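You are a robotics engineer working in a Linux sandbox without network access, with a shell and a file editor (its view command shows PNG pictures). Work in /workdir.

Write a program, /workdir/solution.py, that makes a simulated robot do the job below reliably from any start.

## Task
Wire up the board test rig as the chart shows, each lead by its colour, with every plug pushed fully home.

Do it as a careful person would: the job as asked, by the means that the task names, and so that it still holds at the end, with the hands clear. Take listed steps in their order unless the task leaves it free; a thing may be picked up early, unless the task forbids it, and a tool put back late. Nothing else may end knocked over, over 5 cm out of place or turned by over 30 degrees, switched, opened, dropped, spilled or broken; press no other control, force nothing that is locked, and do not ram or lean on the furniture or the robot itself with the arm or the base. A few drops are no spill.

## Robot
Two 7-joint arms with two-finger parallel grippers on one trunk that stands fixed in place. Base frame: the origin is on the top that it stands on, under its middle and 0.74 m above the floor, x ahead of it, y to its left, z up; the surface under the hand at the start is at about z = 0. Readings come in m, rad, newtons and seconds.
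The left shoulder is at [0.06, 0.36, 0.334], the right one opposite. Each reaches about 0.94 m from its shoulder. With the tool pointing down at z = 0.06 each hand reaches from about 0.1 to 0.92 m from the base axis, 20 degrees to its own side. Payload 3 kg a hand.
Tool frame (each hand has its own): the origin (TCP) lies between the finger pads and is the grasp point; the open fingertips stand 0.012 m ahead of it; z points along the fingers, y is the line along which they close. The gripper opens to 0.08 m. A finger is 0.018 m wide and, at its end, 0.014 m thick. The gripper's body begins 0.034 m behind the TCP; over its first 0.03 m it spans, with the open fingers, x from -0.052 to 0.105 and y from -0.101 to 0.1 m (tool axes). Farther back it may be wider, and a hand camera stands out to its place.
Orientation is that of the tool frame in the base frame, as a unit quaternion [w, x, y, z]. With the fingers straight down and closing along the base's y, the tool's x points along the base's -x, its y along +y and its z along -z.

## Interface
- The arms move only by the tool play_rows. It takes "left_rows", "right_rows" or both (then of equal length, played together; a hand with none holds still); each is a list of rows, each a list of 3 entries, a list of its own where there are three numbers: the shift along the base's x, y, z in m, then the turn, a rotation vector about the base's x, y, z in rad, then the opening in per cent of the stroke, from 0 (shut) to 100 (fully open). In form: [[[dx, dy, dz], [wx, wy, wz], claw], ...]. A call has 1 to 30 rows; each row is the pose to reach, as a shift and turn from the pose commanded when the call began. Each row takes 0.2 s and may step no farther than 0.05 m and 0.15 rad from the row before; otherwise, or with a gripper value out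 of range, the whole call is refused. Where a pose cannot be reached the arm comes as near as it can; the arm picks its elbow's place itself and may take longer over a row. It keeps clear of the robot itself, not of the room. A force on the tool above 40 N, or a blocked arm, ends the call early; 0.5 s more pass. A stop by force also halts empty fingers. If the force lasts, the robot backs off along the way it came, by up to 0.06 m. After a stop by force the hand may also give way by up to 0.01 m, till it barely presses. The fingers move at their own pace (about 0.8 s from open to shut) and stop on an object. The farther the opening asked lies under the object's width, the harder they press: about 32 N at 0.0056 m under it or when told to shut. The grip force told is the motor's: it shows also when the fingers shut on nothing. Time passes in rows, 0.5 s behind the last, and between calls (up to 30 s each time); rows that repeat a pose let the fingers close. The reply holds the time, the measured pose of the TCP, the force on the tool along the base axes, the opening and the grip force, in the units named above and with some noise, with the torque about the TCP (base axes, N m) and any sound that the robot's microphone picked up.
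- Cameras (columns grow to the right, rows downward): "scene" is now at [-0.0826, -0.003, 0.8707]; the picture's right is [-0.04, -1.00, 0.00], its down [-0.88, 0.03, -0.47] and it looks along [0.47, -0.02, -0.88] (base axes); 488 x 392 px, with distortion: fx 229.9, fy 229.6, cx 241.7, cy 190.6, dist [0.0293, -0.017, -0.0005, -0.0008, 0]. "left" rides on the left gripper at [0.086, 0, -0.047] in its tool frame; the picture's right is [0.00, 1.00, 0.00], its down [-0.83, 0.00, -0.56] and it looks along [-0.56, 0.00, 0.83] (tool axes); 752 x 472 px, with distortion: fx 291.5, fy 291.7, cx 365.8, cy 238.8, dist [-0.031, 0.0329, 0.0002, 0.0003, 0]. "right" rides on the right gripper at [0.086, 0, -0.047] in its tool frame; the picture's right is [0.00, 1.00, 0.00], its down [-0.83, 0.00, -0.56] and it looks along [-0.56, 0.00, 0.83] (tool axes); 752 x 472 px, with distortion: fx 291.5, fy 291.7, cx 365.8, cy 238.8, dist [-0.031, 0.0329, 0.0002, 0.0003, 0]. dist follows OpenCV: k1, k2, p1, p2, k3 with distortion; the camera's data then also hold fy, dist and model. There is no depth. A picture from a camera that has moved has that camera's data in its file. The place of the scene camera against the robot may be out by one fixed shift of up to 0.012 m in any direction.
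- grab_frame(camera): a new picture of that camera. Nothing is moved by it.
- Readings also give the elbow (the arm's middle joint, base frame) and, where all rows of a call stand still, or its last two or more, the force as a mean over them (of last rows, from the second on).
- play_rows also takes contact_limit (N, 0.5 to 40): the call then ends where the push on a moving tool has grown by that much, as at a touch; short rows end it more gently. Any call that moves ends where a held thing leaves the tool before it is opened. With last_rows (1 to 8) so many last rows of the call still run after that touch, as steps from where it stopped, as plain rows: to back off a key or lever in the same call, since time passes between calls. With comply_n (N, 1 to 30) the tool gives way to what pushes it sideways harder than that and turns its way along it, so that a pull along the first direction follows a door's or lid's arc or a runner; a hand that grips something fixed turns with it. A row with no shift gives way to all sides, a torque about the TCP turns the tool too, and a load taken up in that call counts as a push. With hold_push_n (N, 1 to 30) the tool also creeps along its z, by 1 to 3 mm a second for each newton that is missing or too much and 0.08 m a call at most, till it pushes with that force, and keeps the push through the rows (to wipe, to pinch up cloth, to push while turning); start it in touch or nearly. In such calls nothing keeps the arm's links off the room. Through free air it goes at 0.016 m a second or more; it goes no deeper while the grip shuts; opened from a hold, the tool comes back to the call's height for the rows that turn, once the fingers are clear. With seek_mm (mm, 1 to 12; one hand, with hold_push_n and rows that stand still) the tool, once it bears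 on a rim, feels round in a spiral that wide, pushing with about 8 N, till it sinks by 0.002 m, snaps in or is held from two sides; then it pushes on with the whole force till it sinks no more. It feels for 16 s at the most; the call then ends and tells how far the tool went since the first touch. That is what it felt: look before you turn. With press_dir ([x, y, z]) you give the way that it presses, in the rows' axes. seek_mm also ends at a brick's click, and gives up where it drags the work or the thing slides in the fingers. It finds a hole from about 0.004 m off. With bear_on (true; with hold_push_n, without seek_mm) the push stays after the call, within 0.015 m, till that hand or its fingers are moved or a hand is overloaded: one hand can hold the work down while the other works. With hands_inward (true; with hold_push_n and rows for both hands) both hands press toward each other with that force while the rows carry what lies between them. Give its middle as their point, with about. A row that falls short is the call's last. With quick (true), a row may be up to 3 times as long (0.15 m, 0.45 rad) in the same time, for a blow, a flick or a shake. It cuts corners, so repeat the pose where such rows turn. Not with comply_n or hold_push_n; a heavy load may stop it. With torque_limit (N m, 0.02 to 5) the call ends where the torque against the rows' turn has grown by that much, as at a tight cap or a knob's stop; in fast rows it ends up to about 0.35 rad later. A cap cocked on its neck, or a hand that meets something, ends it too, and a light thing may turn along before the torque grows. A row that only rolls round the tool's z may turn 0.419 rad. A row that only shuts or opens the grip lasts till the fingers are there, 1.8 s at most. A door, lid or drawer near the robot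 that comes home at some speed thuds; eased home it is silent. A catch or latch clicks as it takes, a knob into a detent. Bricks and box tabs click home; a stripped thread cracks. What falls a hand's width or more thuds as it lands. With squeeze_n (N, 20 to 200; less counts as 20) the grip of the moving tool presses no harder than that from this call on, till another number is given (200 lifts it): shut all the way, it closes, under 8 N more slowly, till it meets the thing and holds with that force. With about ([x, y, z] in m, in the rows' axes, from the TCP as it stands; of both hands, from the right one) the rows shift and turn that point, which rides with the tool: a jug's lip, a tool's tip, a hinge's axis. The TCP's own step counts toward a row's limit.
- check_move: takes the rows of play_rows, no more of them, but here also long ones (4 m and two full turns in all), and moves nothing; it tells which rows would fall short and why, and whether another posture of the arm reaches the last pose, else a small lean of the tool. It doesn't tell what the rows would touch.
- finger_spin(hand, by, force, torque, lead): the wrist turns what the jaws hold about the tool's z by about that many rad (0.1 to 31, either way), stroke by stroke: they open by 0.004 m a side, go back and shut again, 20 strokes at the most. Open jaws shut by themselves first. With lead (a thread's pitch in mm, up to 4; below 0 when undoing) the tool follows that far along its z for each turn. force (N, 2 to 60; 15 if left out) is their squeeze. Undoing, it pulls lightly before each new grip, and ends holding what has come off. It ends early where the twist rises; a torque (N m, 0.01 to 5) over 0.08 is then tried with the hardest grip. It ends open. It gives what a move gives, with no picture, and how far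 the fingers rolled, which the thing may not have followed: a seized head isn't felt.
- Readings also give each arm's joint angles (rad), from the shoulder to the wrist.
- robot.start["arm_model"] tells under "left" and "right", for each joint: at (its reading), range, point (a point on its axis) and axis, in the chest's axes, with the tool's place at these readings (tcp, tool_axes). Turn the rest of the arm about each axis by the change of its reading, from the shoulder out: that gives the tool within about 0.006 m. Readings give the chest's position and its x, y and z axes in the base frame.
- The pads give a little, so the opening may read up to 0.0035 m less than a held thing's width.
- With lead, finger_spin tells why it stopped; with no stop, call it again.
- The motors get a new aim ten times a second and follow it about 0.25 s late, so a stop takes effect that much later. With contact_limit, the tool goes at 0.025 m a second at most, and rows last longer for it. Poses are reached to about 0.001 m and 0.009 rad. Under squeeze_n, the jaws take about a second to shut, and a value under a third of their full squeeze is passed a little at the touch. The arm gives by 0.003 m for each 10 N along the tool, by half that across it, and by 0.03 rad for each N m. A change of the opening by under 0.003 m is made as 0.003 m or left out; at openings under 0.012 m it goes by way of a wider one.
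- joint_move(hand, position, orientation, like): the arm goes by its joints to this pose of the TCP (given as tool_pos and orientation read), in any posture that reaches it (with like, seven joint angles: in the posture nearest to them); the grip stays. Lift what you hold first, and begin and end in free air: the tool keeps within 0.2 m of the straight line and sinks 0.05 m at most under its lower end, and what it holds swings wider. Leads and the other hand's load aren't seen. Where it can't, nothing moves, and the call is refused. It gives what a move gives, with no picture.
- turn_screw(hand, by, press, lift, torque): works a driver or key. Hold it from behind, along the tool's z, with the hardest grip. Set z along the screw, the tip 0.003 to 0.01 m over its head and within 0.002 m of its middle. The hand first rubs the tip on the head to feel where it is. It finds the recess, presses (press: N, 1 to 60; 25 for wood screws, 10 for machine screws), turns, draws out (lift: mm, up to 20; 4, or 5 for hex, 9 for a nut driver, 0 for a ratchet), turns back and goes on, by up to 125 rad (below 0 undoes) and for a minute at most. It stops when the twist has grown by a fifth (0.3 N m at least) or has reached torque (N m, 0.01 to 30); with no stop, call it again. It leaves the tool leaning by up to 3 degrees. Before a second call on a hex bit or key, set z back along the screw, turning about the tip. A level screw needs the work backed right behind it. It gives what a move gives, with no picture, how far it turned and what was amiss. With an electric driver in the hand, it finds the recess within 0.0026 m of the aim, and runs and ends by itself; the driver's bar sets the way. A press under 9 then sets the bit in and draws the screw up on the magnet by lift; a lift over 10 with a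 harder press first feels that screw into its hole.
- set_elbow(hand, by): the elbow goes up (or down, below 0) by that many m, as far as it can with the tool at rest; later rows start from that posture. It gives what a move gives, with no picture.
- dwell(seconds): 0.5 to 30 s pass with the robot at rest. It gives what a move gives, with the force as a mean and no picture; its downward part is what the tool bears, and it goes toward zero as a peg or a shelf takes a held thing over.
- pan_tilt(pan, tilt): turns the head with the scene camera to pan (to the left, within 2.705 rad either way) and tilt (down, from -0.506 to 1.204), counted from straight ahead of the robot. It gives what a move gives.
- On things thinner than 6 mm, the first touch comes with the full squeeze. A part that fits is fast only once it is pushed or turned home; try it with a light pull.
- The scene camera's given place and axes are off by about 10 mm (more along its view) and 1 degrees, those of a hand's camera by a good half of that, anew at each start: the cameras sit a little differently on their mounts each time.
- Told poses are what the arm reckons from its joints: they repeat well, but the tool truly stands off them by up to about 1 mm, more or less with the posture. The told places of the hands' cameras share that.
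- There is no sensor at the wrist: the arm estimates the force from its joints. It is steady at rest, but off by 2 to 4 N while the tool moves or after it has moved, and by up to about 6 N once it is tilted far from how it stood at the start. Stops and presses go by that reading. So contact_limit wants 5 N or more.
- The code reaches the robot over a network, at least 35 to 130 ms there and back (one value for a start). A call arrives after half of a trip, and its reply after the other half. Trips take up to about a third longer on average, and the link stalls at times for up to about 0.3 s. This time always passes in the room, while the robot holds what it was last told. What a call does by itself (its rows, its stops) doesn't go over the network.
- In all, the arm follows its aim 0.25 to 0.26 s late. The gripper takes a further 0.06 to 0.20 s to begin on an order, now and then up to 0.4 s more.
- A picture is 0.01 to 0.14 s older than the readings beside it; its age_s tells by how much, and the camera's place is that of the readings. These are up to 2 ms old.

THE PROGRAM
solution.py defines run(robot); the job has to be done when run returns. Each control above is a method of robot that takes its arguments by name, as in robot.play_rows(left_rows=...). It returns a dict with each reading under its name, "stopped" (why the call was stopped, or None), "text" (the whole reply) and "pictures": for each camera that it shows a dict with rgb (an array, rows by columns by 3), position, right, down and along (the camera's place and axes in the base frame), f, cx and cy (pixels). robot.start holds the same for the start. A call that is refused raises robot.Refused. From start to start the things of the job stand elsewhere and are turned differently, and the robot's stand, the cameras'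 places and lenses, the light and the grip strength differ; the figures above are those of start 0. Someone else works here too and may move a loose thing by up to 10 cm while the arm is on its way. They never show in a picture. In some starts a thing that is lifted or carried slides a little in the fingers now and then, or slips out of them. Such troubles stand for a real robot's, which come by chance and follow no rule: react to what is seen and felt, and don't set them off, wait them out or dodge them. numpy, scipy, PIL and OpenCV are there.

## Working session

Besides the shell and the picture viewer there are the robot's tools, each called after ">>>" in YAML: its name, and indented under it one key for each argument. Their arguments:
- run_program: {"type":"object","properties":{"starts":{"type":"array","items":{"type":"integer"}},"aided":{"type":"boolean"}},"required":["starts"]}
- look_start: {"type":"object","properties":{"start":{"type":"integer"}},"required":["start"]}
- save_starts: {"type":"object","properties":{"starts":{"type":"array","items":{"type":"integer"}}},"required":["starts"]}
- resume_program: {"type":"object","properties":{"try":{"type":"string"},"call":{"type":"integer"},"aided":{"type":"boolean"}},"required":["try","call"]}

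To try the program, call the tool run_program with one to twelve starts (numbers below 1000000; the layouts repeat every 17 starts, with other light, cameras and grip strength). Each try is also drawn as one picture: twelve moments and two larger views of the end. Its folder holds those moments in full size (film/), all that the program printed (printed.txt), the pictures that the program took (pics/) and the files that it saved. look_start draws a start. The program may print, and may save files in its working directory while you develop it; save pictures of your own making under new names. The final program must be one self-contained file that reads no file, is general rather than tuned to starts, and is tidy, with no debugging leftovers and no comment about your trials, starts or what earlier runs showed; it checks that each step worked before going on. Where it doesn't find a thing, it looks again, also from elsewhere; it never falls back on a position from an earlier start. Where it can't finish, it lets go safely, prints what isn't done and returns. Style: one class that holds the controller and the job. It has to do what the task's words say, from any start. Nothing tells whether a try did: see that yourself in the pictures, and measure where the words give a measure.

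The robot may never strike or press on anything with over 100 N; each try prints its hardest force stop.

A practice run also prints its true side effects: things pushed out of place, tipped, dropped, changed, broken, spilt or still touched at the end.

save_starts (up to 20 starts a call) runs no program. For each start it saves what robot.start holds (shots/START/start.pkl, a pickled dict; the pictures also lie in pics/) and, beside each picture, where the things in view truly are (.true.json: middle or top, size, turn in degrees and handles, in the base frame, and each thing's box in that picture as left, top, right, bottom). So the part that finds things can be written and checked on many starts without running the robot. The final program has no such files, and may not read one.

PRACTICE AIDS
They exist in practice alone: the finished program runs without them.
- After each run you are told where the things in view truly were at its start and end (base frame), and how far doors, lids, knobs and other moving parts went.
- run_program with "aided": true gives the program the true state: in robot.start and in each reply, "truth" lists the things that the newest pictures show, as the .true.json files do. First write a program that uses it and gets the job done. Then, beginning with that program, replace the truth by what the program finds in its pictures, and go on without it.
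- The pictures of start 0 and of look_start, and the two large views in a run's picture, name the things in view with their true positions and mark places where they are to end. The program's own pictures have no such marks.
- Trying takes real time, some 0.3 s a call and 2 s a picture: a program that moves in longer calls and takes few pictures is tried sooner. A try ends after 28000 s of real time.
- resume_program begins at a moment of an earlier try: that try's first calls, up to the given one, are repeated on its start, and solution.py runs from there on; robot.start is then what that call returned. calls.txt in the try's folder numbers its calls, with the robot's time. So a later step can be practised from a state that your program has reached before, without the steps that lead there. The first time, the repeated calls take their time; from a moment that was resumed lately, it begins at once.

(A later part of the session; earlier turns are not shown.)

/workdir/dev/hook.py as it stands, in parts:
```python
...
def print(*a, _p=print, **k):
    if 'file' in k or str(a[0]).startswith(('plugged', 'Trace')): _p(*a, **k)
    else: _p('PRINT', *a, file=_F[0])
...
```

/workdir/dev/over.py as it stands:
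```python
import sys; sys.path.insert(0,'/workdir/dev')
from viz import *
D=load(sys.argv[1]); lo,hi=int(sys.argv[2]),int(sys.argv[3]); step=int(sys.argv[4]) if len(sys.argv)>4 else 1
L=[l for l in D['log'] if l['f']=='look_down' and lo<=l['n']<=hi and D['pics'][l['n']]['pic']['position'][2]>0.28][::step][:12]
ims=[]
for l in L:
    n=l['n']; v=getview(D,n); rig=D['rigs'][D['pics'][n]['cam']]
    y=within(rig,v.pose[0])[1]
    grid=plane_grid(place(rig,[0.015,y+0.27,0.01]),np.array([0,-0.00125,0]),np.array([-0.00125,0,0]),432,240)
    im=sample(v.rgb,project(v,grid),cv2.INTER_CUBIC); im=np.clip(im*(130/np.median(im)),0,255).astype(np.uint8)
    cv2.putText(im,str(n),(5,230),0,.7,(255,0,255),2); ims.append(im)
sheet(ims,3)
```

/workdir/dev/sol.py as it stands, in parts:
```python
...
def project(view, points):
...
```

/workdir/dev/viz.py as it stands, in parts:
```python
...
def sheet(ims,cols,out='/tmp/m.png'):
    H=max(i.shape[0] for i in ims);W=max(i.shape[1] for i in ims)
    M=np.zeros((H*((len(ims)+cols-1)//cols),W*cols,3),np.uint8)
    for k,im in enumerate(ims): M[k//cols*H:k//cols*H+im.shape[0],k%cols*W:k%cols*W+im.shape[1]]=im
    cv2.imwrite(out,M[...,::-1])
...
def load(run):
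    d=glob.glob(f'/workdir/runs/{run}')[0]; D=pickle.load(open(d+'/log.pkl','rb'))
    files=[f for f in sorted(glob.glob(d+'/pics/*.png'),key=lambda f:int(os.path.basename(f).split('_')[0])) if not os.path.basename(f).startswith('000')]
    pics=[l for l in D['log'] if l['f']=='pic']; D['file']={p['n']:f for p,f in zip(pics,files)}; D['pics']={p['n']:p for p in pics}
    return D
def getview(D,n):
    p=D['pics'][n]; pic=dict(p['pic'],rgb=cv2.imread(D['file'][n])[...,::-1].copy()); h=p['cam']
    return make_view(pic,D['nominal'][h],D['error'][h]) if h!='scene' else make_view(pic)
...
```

View /tmp/m.png

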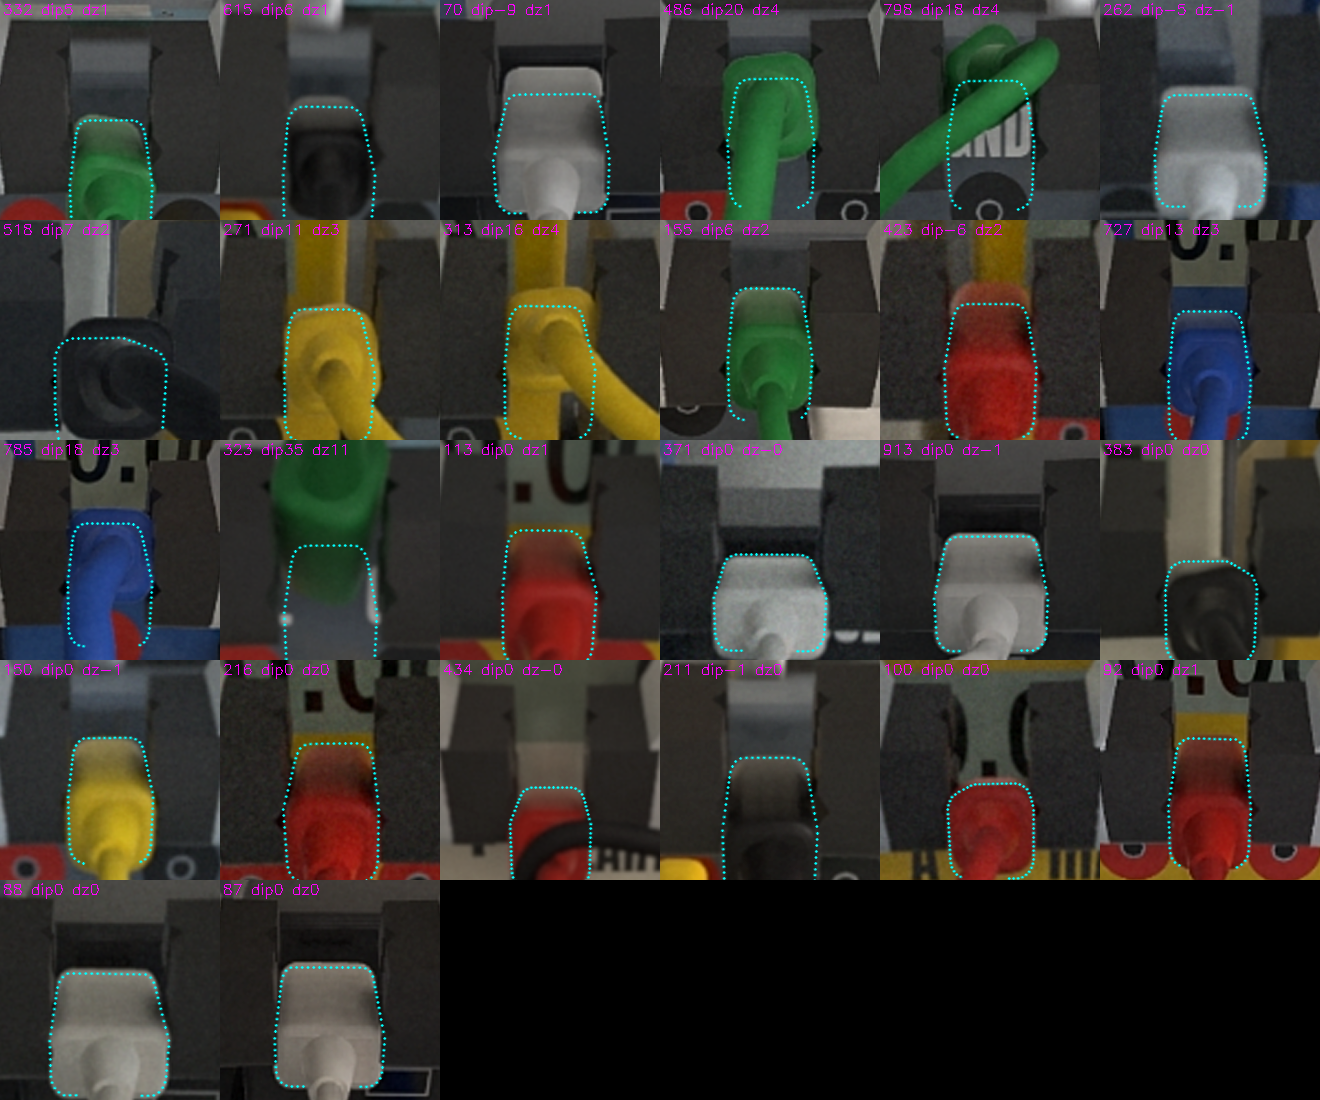

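```bash
cd /workdir; sed -n '/#486 /,/#531 /p' runs/017_start48/notes.txt | grep -v "^= l\|^> \|^!!" | cut -c1-150 | sed 's/STOP.*/STOP/' | head -48; python3 dev/over.py 017_start48 0 1000 2; python3 - <<'E'
import cv2,glob,numpy as np
f=sorted(glob.glob('/workdir/runs/017_start48/film/*'))
print([x.split('/')[-1] for x in f])
E
```

```text
   #486 PIC
= next_step FETCH r <black [246.7 125.6   5.9] yaw 102 c1.41> >supply - <at [-151.7   -5.7] yaw 0.4 tilt 0.00 b0 l0 h0> land None cost 1.2
   #487 joint r t1010  -> [280.8  -7.8 135.2] F [ 0.5 -0.9 -1.6] g0.0 q [ 0.9  0.   0.1  2.7 -0.   0.5 -1.1]   
   #488 play_ r t1012 [  0.6  -0.  -76.9] -> [282.1  -8.   57.8] F [-0.3 -1.6 -0.3] g22.0 q    
   #489 play_ r t1013 [ -0.7   0.2 -25.3] -> [281.   -7.4  33.1] F [-0.7 -1.  -0.8] g22.0 q    
   #490 play_ r t1015 [  0.4  -0.4 -20.8] -> [281.8  -8.2  12.9] F [-1.4 -0.9  1.4] g21.8 q    
   #491 play_ r t1016 [0. 0. 0.] -> [281.6  -8.3  12.9] F [-2.  -1.7  2.2] g2.2 q    
  truth [(array([245., 126.,   6.]), -79.0, 90), (array([270., 124.,   6.]), 252.0, 88)]
   #492 play_ r t1019 [ 12.1 -43.4   3. ] -> [293.9 -51.   15.7] F [ 0.  -0.1 -1.6] g2.2 q    
   #493 play_ r t1020 [-14.4  -0.1   2. ] -> [279.8 -51.5  16.7] F [ 1.  -0.7 -1.4] g2.2 q    
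   #494 play_ r t1024 [ 0.   0.  78.3] -> [279.1 -52.   95.5] F [ 0.  -1.5 -2.4] g2.2 q [ 0.8  0.1  0.2  2.8 -0.   0.3 -1.2]   
   #495 play_ r t1030 [-61.  160.4  -0.5] -> [240.2  57.3  92.7] F [ 3.9 -3.8 -3. ] g2.2 q [ 1.1  0.2  0.   2.5 -0.   0.4  0.5]  STOP
PRINT Trouble: the lead is caught or has left the fingers
   #496 play_ r t1031 [-22.1  51.1   2.3] -> [240.2  60.5  91.5] F [ 6.1 -4.5 -2.3] g2.2 q [ 1.2  0.2  0.   2.5 -0.   0.4  0.6]  STOP
PRINT The plug is put down on the spot: the lead is caught or has left the fingers
   #497 play_ r t1035 [  0.    0.  -73.5] -> [239.2  60.9  20.4] F [ 4.4 -4.2  1.9] g2.1 q    
   #498 play_ r t1037 [0. 0. 0.] -> [242.3  59.6  20.5] F [ 3.8 -3.9 -0.2] g11.9 q    
   #499 play_ r t1041 [  0.    0.  229.5] -> [242.8  57.8  81.2] F [ 6.6 -5.2 -2.9] g13.2 q [ 1.1  0.2  0.   2.5 -0.   0.4  0.6]  STOP
   #500 play_ r t1042 [ 0.   0.  -6.2] -> [242.2  58.2  75.8] F [ 5.3 -4.9 -1.5] g13.2 q    
   #501 play_ r t1044 [ 21.  -34.    0.1] -> [262.   24.7  76.2] F [-0.8 -0.1 -1.8] g21.4 q [ 1.1  0.2  0.   2.6 -0.   0.3  0.5]   
   #502 play_ r t1048 [  0.    0.  173.8] -> [264.3  23.7 147.7] F [ 4.3 -2.8 -4.4] g21.4 q [1.1 0.  0.  2.6 0.  0.5 0.5]  STOP
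   #503 play_ r t1049 [  0.   0. -20.] -> [262.4  25.5 128.9] F [ 0.  -2.4  0.2] g21.4 q    
   #504 play_ r t1051 [ 21.1 -34.    0.1] -> [283.4  -9.  129.1] F [-0.6 -1.3 -0.3] g21.4 q [1.  0.  0.  2.7 0.  0.4 0.4]   
   #505 play_ r t1054 [  0.    0.  120.9] -> [284.9  -9.4 173.4] F [ 2.6 -2.6 -4.8] g21.4 q [ 1.  -0.1  0.   2.7  0.   0.6  0.4]  STOP
   #506 play_ r t1056 [  0.   0. -40.] -> [282.8  -8.6 134.9] F [-1.  -1.6 -0.1] g21.4 q    
   #507 play_ r t1060 [ 42.6 -67.7  -0.2] -> [325.9 -76.6 134.4] F [-0.8 -0.7 -0.2] g21.4 q [ 0.9 -0.1 -0.1  2.8 -0.   0.4  0.3]   
   #508 play_ r t1063 [  0.    0.  115.6] -> [326.1 -76.2 182.7] F [ 1.8  1.5 -6. ] g21.6 q [ 0.9 -0.2 -0.1  2.7 -0.   0.6  0.3]  STOP
   #509 play_ r t1064 [  0.   0. -40.] -> [325.5 -76.6 143.3] F [-0.2 -1.4 -0.3] g21.6 q    
   #510 play_ r t1070 [-42.3  67.9   0.4] -> [283.5  -8.5 144.2] F [-0.5 -1.8 -1.2] g21.6 q [ 0.9 -0.   0.1  2.7 -0.   0.5  0.5]   
   #511 play_ r t1072 [  0.    0.  105.8] -> [284.3  -9.7 173.5] F [ 3.7 -1.8 -7.1] g21.6 q [ 0.9 -0.1  0.1  2.7  0.   0.6  0.4]  STOP
   #512 play_ r t1073 [  0.   0. -60.] -> [283.9  -8.6 114.8] F [-0.1 -1.3 -1.1] g21.6 q    
   #513 play_ r t1078 [  63.2 -102.     0.1] -> [ 347.  -111.1  115.1] F [-0.2 -0.8 -0.8] g21.6 q [ 0.8 -0.  -0.1  2.8 -0.   0.4  0.2]   
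   #514 play_ r t1082 [  0.    0.  134.9] -> [ 347.1 -109.2  169.9] F [ 0.7  3.1 -6.7] g21.4 q [ 0.8 -0.2 -0.1  2.8 -0.   0.6  0.2]  STOP
   #515 play_ r t1083 [  0.   0. -20.] -> [ 346.6 -110.7  151.4] F [ 0.1 -0.9 -1. ] g21.6 q    
   #516 play_ r t1086 [-21.1  34.    0.3] -> [325.1 -76.9 151.4] F [ 0.1 -0.3 -1.2] g21.6 q [ 0.8 -0.1  0.   2.8 -0.   0.5  0.3]   
   #517 play_ r t1088 [ 0.   0.  98.6] -> [325.6 -75.8 183. ] F [ 1.2  1.7 -6.5] g21.6 q [ 0.8 -0.2  0.   2.7  0.   0.6  0.3]  STOP
   #518 play_ r t1090 [  0.   0. -20.] -> [325.5 -76.9 163.9] F [-0.6 -0.9 -0.7] g21.6 q    
   #519 play_ r t1093 [-21.2  33.9   0.1] -> [304.3 -42.7 164.1] F [ 0.4 -0.5 -1.5] g21.6 q [ 0.8 -0.1  0.1  2.7  0.   0.6  0.4]   
   #520 play_ r t1095 [ 0.   0.  85.9] -> [305.5 -42.6 183.7] F [ 1.3 -0.5 -4.2] g21.6 q [ 0.8 -0.2  0.1  2.7  0.   0.6  0.3]  STOP
   #521 play_ r t1096 [  0.   0. -40.] -> [304.3 -42.6 145.7] F [ 0.6 -1.  -1.6] g21.6 q    
   #522 play_ r t1101 [ 42.3 -67.9  -0.1] -> [ 346.6 -110.3  144.9] F [ 0.9  0.5 -0.5] g21.6 q [ 0.7 -0.1 -0.   2.8 -0.   0.5  0.2]   
   #523 play_ r t1103 [  0.    0.  105.1] -> [ 347.4 -109.   170.5] F [ 1.4  3.8 -6.4] g21.4 q [ 0.7 -0.2 -0.   2.8  0.   0.6  0.2]  STOP
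   #524 play_ r t1105 [  0.   0. -40.] -> [ 346.9 -111.2  131.6] F [-0.4 -2.1 -0.7] g21.6 q    
   #525 play_ r t1109 [-42.   68.1   0.5] -> [304.3 -42.4 132. ] F [ 1.3 -1.7 -0.6] g21.6 q [ 0.8 -0.   0.1  2.7 -0.   0.5  0.4]   
   #526 play_ r t1112 [  0.   0. 118.] -> [305.6 -42.5 184.1] F [ 2.8 -0.4 -4.3] g21.6 q [ 0.8 -0.2  0.1  2.7  0.   0.6  0.3]  STOP
   #527 play_ r t1114 [  0.   0. -60.] -> [304.3 -42.6 125.7] F [ 0.7 -1.2 -1.5] g21.6 q    
   #528 play_ r t1119 [  63.4 -101.9   -0.4] -> [ 368.3 -143.8  125. ] F [ 0.   1.2 -0.3] g21.6 q [ 0.6 -0.1 -0.   2.8 -0.   0.4  0.1]   
   #529 play_ r t1121 [ 0.  0. 10.] -> [ 367.7 -143.   134.7] F [-0.1  4.2 -4.5] g21.4 q [ 0.6 -0.1 -0.   2.8 -0.   0.4  0.1]   
['00_0s.png', '01_46s.png', '02_113s.png', '03_182s.png', '04_292s.png', '05_455s.png', '06_697s.png', '07_860s.png', '08_1069s.png', '09_1323s.png', '10_1718s.png', '11_2043s.png']
```

View /tmp/m.png

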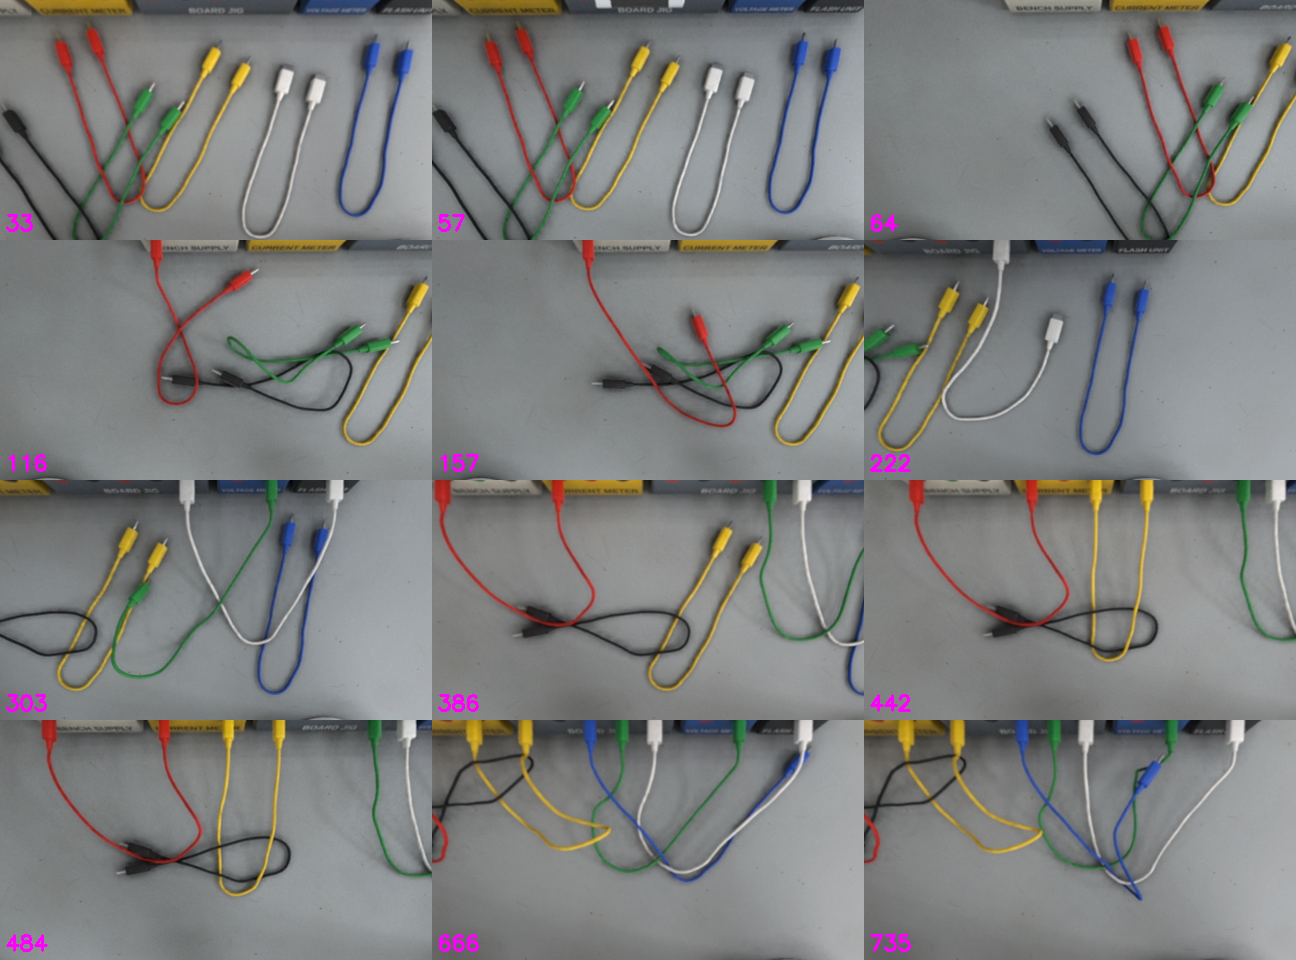

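```bash
cd /workdir; cat > dev/t45.py <<'E'
import sys; sys.path.insert(0,'/workdir/dev')
from viz import *
ims=[]
for run in ('017_start18','017_start41','017_start46'):
    D=load(run); L=D['log']
    for i,l in enumerate(L):
        if l['f']=='aim' and l['args'][0].colour=='white':
            n=[x for x in L[:i] if x['f']=='pic'][-1]['n']; v=getview(D,n); c=project(v,l['ret'][0]); k=5
            M=np.array([[-k,0,200+k*c[0]],[0,-k,150+k*c[1]]]); im=cv2.warpAffine(v.rgb,M,(400,300),flags=cv2.INTER_CUBIC)
            ims.append(np.clip(im*1.8,0,255).astype(np.uint8))
    l=[l for l in L if l['f']=='take' and l['args'][0].colour=='white'][0]
    p=l['args'][0]; ns=[x['n'] for x in L if x['f']=='look_down' and x['n']<l['n']]; v=getview(D,ns[-1]); c=project(v,p.middle); k=4
    M=np.array([[-k,0,200+k*c[0]],[0,-k,150+k*c[1]]]); ims.append(cv2.warpAffine(v.rgb,M,(400,300),flags=cv2.INTER_CUBIC))
sheet(ims,3)
E
python3 dev/t45.py; python3 -c "
import json;d=json.load(open('/workdir/shots/0/pics/'+[f for f in __import__('os').listdir('/workdir/shots/0/pics') if 'scene.true' in f][0]))
for t in (d if isinstance(d,list) else d.get('things',d)): 
  if 'white' in str(t) or 'USB' in str(t): print(t)"
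```

```text
{'name': 'white rig lead', 'centre': [0.317, -0.169, 0.002], 'corners': [[0.413, -0.164, 0.005], [0.402, -0.124, 0.005], [0.239, -0.174, 0.002], [0.248, -0.204, 0.002]], 'top_z': 0.005, 'box': [261, 186, 284, 224]}
{'name': 'white test plug', 'centre': [0.423, -0.118, 0.005], 'size': [0.016, 0.01, 0.047], 'yaw': -75.0, 'tilt': 90, 'foot_top_z': [0.0, 0.01], 'box': [256, 179, 262, 188]}
{'name': 'white test plug', 'centre': [0.434, -0.158, 0.005], 'size': [0.016, 0.01, 0.047], 'yaw': -75.0, 'tilt': 90, 'foot_top_z': [0.0, 0.01], 'box': [265, 176, 270, 186]}
```

View /tmp/m.png

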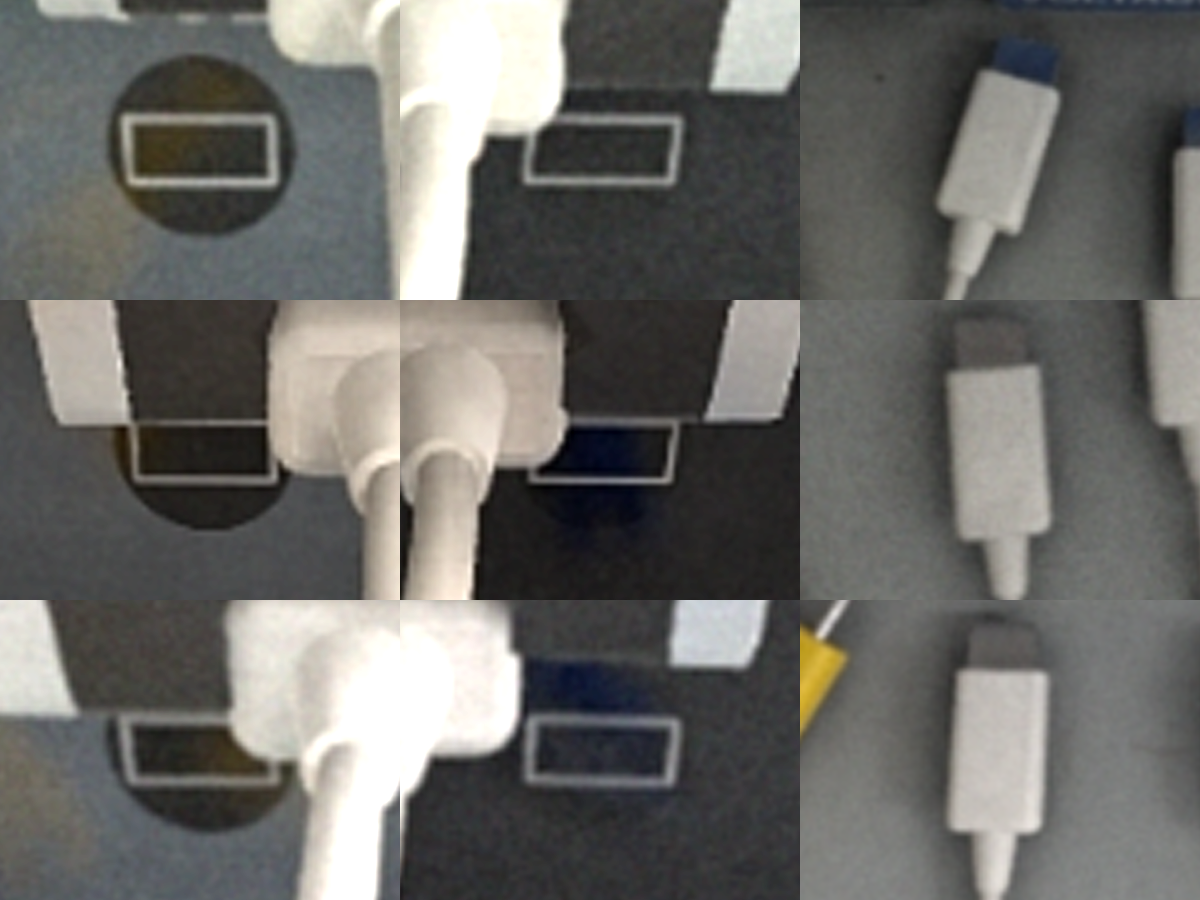

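```bash
cd /workdir; cp -r src dev/src_v4 2>/dev/null; wc -l src/*.py; cat src/a_head.py src/b_geom.py src/c_kin.py
```

```text
   65 src/a_head.py
   59 src/b_geom.py
  151 src/c_kin.py
   59 src/d_cam.py
  142 src/e_sock.py
  260 src/f_plug.py
  239 src/g_plan.py
  564 src/h_job.py
 1539 total
"""Wires up the board test rig: each lead goes, by its colour, to the sockets that the chart shows.

Poses are (position, rotation matrix) pairs in the base frame. The rig's frame has its origin on
the bench under the RAIL socket, x into the instruments and y to the left. A plug's frame has its
origin where the pin leaves the body, and x along the pin.
"""
import contextlib
import functools
import itertools
from types import SimpleNamespace

import cv2
import numpy as np
from scipy.optimize import least_squares
from scipy.spatial import cKDTree
from scipy.spatial.transform import Rotation

# The rig: the sockets' places along its front, and each instrument's span and height.
SOCKETS = {
    "supply +": 0.329, "supply EARTH": 0.293, "supply -": 0.257,
    "current meter A": 0.201, "current meter mA": 0.165, "current meter COM": 0.129,
    "jig BAT+": 0.072, "jig BAT-": 0.036, "jig RAIL": 0.0, "jig GND": -0.036, "jig USB": -0.072,
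    "voltage meter V": -0.131, "voltage meter COM": -0.167, "flash unit USB": -0.239,
}
SOCKET_HEIGHT = 0.040
INSTRUMENTS = [(0.234, 0.348, 0.110), (0.105, 0.219, 0.100), (-0.094, 0.093, 0.075),
               (-0.190, -0.110, 0.100), (-0.272, -0.205, 0.075)]

# The plugs by the colour of the lead: their sizes, and the widest gap of fingers that hold one fit for use.
BODY_LENGTH, BOOT_LENGTH, EDGE_RADIUS = 0.028, 0.010, 0.0025
BANANA = SimpleNamespace(half_width=0.006, half_height=0.006, pin=0.014, widest=0.0139)
USB = SimpleNamespace(half_width=0.008, half_height=0.005, pin=0.009, widest=0.0163)
PLUGS = {"black": BANANA, "red": BANANA, "green": BANANA, "yellow": BANANA, "white": USB, "blue": BANANA}

# The colour scores at which a pixel begins to have a lead's colour, and has it wholly.
COLOUR_SCALES = {"black": (0.4, 0.8), "red": (0.3, 0.9), "green": (0.12, 0.42), "yellow": (0.35, 0.95),
                 "white": (0.05, 0.35), "blue": (0.18, 0.56)}
SHADE_SCALES = {"black": (0.2, 1.2), "white": (-0.3, 0.4)}

# The robot: the mast of the head, the left hand's waiting place, and the point between the pads
# that a hand's camera faces (tool frame).
MAST = np.zeros(3), np.array([-0.2, 0.0, 0.62])
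PARK = np.array([0.60, 0.33, 0.78])
HAND_CORNERS = np.array([[0.1, 0.0, -0.06], [0.0, 0.1, -0.06], [0.0, -0.1, -0.06]])
PAD_FRONT = np.array([0.009, 0.0, 0.001])
HANDS = ("left", "right")
STROKE = 0.08
FINGER_THICKNESS = 0.014
EMPTY_GAP = 0.0005
GIVE = 0.0003  # how far an arm yields to a force, in m for each N

# The job: how far behind its front a plug is held, and the fingers' heights over the bench when
# they carry a plug, when they pass over the rig, when no plugged lead can reach them any more and
# when a whole lead hangs from them.
GRIP_BACK = 0.021
CARRY_HEIGHT = 0.095
CLEAR_HEIGHT = 0.135
FREE_HEIGHT = 0.25
HANG_HEIGHT = 0.505
OUT_LIMIT = 0.004  # a plug that seems to stand farther out of its socket is not home

CHART = {"black": ["supply -", "jig BAT-"], "red": ["supply +", "current meter A"],
         "green": ["jig GND", "voltage meter COM"], "yellow": ["current meter COM", "jig BAT+"],
         "white": ["jig USB", "flash unit USB"], "blue": ["jig RAIL", "voltage meter V"]}


# ---------------------------------------------------------------- geometry

def turn(vector):
    return Rotation.from_rotvec(vector).as_matrix()


def turn_between(start, end):
    return Rotation.from_matrix(end @ start.T).as_rotvec()


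def heading(yaw, pitch=0.0):
    """A frame whose x axis points along yaw and rises by pitch."""
    return turn([0, 0, yaw]) @ turn([0, -pitch, 0])


def yaw_of(rotation):
    return np.arctan2(rotation[1, 0], rotation[0, 0])


def fingers_down(yaw=0.0, tilt=0.0):
    """The tool's rotation with the camera behind the fingers, which lean forward by tilt."""
    return heading(yaw, tilt) @ np.diag([-1.0, 1.0, -1.0])


def place(pose, points):
    return pose[0] + np.asarray(points, float) @ pose[1].T


def within(pose, points):
    return (np.asarray(points, float) - pose[0]) @ pose[1]


def compose(outer, inner):
    return place(outer, inner[0]), outer[1] @ inner[1]


def invert(pose):
    return -pose[0] @ pose[1], pose[1].T


def shifted(pose, shift):
    return pose[0] + shift, pose[1]


def segment_distance(points, start, end):
    line = end - start
    share = np.clip((points - start) @ line / (line @ line + 1e-12), 0, 1)
    return np.linalg.norm(points - start - share[..., None] * line, axis=-1)


def box_points(xs, ys, zs, step):
    axes = [np.linspace(low, high, int((high - low) / step) + 2) for low, high in (xs, ys, zs)]
    return np.array(list(itertools.product(*axes)))


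def socket_point(rig, name):
    return place(rig, [0, SOCKETS[name], SOCKET_HEIGHT])


# ---------------------------------------------------------------- the arms

def arm_model(told, chest):
    """An arm's joints; the last one's range is cut short, so that each turn of the hand is reached one way only."""
    axes, ranges = np.array(told["axis"]), np.array(told["range"])
    ranges[6] = np.clip(ranges[6], -3.0, 3.0)
    return SimpleNamespace(
        at=np.array(told["at"]), range=ranges, point=np.array(told["point"]) + chest,
        axis=axes / np.linalg.norm(axes, axis=1, keepdims=True),
        tool=(np.array(told["tcp"]) + chest, np.array(told["tool_axes"]).T))


def turns(axis, angles):
    return turn(np.outer(angles, axis))


def forward(arm, angles):
    """For each row of joint angles: the tool's position and rotation, and the joints' points and axes."""
    rotation, shift = np.tile(np.eye(3), (len(angles), 1, 1)), np.zeros((len(angles), 3))
    points, axes = [], []
    for point, axis, angle in zip(arm.point, arm.axis, (angles - arm.at).T):
        points.append(rotation @ point + shift)
        axes.append(rotation @ axis)
        rotation = rotation @ turns(axis, angle)
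        shift = points[-1] - rotation @ point
    return rotation @ arm.tool[0] + shift, rotation @ arm.tool[1], np.stack(points, 1), np.stack(axes, 1)


def angle_about(axis, start, end):
    start, end = (v - np.outer(v @ axis, axis) for v in (np.atleast_2d(start), np.atleast_2d(end)))
    return np.arctan2(np.cross(start, end) @ axis, np.sum(start * end, 1))


def two_turns(a, b, start, end, branch):
    """The angles about a and about b that carry start to end, b turning first; NaN where there are none."""
    cosine, normal = a @ b, np.cross(a, b)
    along_a = (cosine * (start @ b) - end @ a) / (cosine ** 2 - 1)
    along_b = (cosine * (end @ a) - start @ b) / (cosine ** 2 - 1)
    rest = np.sum(start * start, -1) - along_a ** 2 - along_b ** 2 - 2 * along_a * along_b * cosine
    rest = branch * np.sqrt(np.where(rest >= 0, rest, np.nan) / (normal @ normal))
    between = np.outer(along_a, a) + np.outer(along_b, b) + np.outer(rest, normal)
    return angle_about(a, between, end), angle_about(b, start, between)


def postures(arm, pose, count):
    """Joint angles that reach a pose: every solution for count settings of the last joint."""
    axis, point = arm.axis, arm.point
    whole = compose(pose, invert(arm.tool))
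    last = np.linspace(*arm.range[6], count) - arm.at[6]
    wrist_turn = whole[1] @ turns(axis[6], -last)
    shoulder = np.einsum("nji,j->ni", wrist_turn, point[0] - place(whole, point[6])) + point[6] - point[4]
    forearm, upper_arm = point[4] - point[3], point[0] - point[3]
    cosine = ((forearm @ forearm + upper_arm @ upper_arm - np.sum(shoulder ** 2, 1))
              / (2 * np.linalg.norm(forearm) * np.linalg.norm(upper_arm)))
    straight = angle_about(axis[3], forearm, upper_arm)[0]
    elbow = straight - np.arccos(np.clip(cosine, -1, 1)) * np.sign(straight)
    elbow_turn = turns(axis[3], elbow)
    bent = np.einsum("nji,j->ni", elbow_turn, upper_arm) - forearm
    solutions = []
    for wrist_branch, shoulder_branch in itertools.product((1, -1), repeat=2):
        fifth, sixth = two_turns(axis[4], axis[5], shoulder, bent, wrist_branch)
        real = np.isfinite(fifth) & (np.abs(cosine) < 1)
        fifth, sixth = np.nan_to_num([fifth, sixth])
        upper = wrist_turn @ (elbow_turn @ turns(axis[4], fifth) @ turns(axis[5], sixth)).swapaxes(1, 2)
        first, second = np.nan_to_num(two_turns(axis[0], axis[1], axis[2], upper @ axis[2], shoulder_branch))
        roll = (turns(axis[0], first) @ turns(axis[1], second)).swapaxes(1, 2) @ upper
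        third = angle_about(axis[2], axis[3], roll @ axis[3])
        solutions.append(np.c_[first, second, third, elbow, fifth, sixth, last][real] + arm.at)
    middle = arm.range.mean(1)
    angles = (np.vstack(solutions) - middle + np.pi) % (2 * np.pi) - np.pi + middle
    return angles[((angles > arm.range[:, 0]) & (angles < arm.range[:, 1])).all(1)]


def inward(arm):
    """1 or -1: the direction along y in which the other arm stands."""
    return -np.sign(arm.point[0, 1])


def strain(arm, angles):
    """How awkward postures are: near joint limits, a singularity, the mast or the other arm, or elbow out or low."""
    def over(amount):
        return np.maximum(amount, 0) ** 2

    tool, rotation, points, axes = forward(arm, angles)
    corners = tool[:, None] + HAND_CORNERS @ rotation.swapaxes(1, 2)
    margin = np.minimum(angles - arm.range[:, 0], arm.range[:, 1] - angles)
    jacobian = np.concatenate([np.cross(axes, tool[:, None] - points), 0.3 * axes], 2)
    shoulder, elbow, wrist = arm.point[0], points[:, 3], points[:, 5]
    outward = -inward(arm) * elbow[:, 1]
    other = np.array([shoulder, shoulder + [0.03, 0, 0.33], PARK * [1, -inward(arm), 1] + [-0.15, 0, 0.1]]) * [1, -1, 1]
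    return ((20 * over(0.4 - margin) + 200 * over(0.15 - margin)).sum(1)
            + 300 * over(0.1 - np.linalg.svd(jacobian, compute_uv=False)[:, -1])
            + 3000 * over(outward - 0.35) + 100 * over(0.45 - elbow[:, 2]) + 2000 * over(0.03 - outward)
            + 3000 * over(0.19 - segment_distance(elbow, *MAST))
            + sum(3000 * over(0.22 - segment_distance(wrist, *link)) for link in zip(other, other[1:]))
            + sum(5000 * over(0.18 - segment_distance(corners, base * [1, 1, 0], base)).sum(1)
                  for base in (shoulder, other[0]))
            + 5000 * over(0.11 - segment_distance(corners, *MAST)).sum(1)
            + 1000 * over(0.3 - outward) * (tool[:, 2] > PARK[2] - 0.01)
            + 3 * over(np.abs(angles[:, 0] - 1.6) - 0.4) + 100 * over(-angles[:, 1]) + 0.5 * np.maximum(-angles[:, 4], 0))


def least_strain(arm, pose):
    angles = postures(arm, pose, 60)
    return strain(arm, angles).min() if len(angles) else np.inf


def poses_between(start, goal):
    shift, swing = goal[0] - start[0], turn_between(start[1], goal[1])
    count = int(max(2, np.linalg.norm(shift) / 0.04, np.linalg.norm(swing) / 0.15)) + 1
    return [(start[0] + shift * k / count, turn(swing * k / count) @ start[1]) for k in range(count + 1)]


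def plan_path(arm, angles, corners, onward, tolerance):
    """Poses with joint angles that lead along straight lines through corners in easy postures, or None.

    The last posture is one from which the arm can go on smoothly to the pose onward, if there is one.
    """
    poses, ends = corners[:1], []
    for start, goal in zip(corners, corners[1:]):
        poses += poses_between(start, goal)[1:]
        ends.append(len(poses) - 1)
    poses += poses_between(corners[-1], onward)[1:] if onward else []
    choices, links, totals = [angles[None]], [], np.zeros(1)
    for k in range(1, len(poses)):
        options = postures(arm, poses[k], 240)
        if not len(options):
            return None
        change = np.sum((options[:, None] - choices[-1]) ** 2, 2)
        sums = totals + (0.5 * change + 0.3 * change ** 2) * (20 if k > ends[-1] or len(ends) > 1 else 1)
        totals = sums.min(1) + strain(arm, options) * (2 if k in (ends[-1], len(poses) - 1) else 0.3)
        choices.append(options)
        links.append(sums.argmin(1))
    index, path = totals.argmin(), [angles] * len(poses)
    for k in range(len(poses) - 1, 0, -1):
        path[k], index = choices[k][index], links[k - 1][index]

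    def keeps_to_line(i, j):
        shares = np.linspace(0, 1, 9)[:, None]
        positions, rotations, _, _ = forward(arm, path[i] + shares * (path[j] - path[i]))
        wanted = turn(shares * turn_between(poses[i][1], poses[j][1])) @ poses[i][1]
        astray = Rotation.from_matrix(rotations @ wanted.swapaxes(1, 2)).magnitude().max()
        return max(segment_distance(positions, poses[i][0], poses[j][0]).max(), astray / 10) < tolerance

    stops = [0]
    for end in ends:
        while stops[-1] < end:
            i = stops[-1]
            stops.append(next((j for j in range(end, i + 1, -1) if keeps_to_line(i, j)), i + 1))
    return [(poses[k], path[k]) for k in stops[1:]]
```

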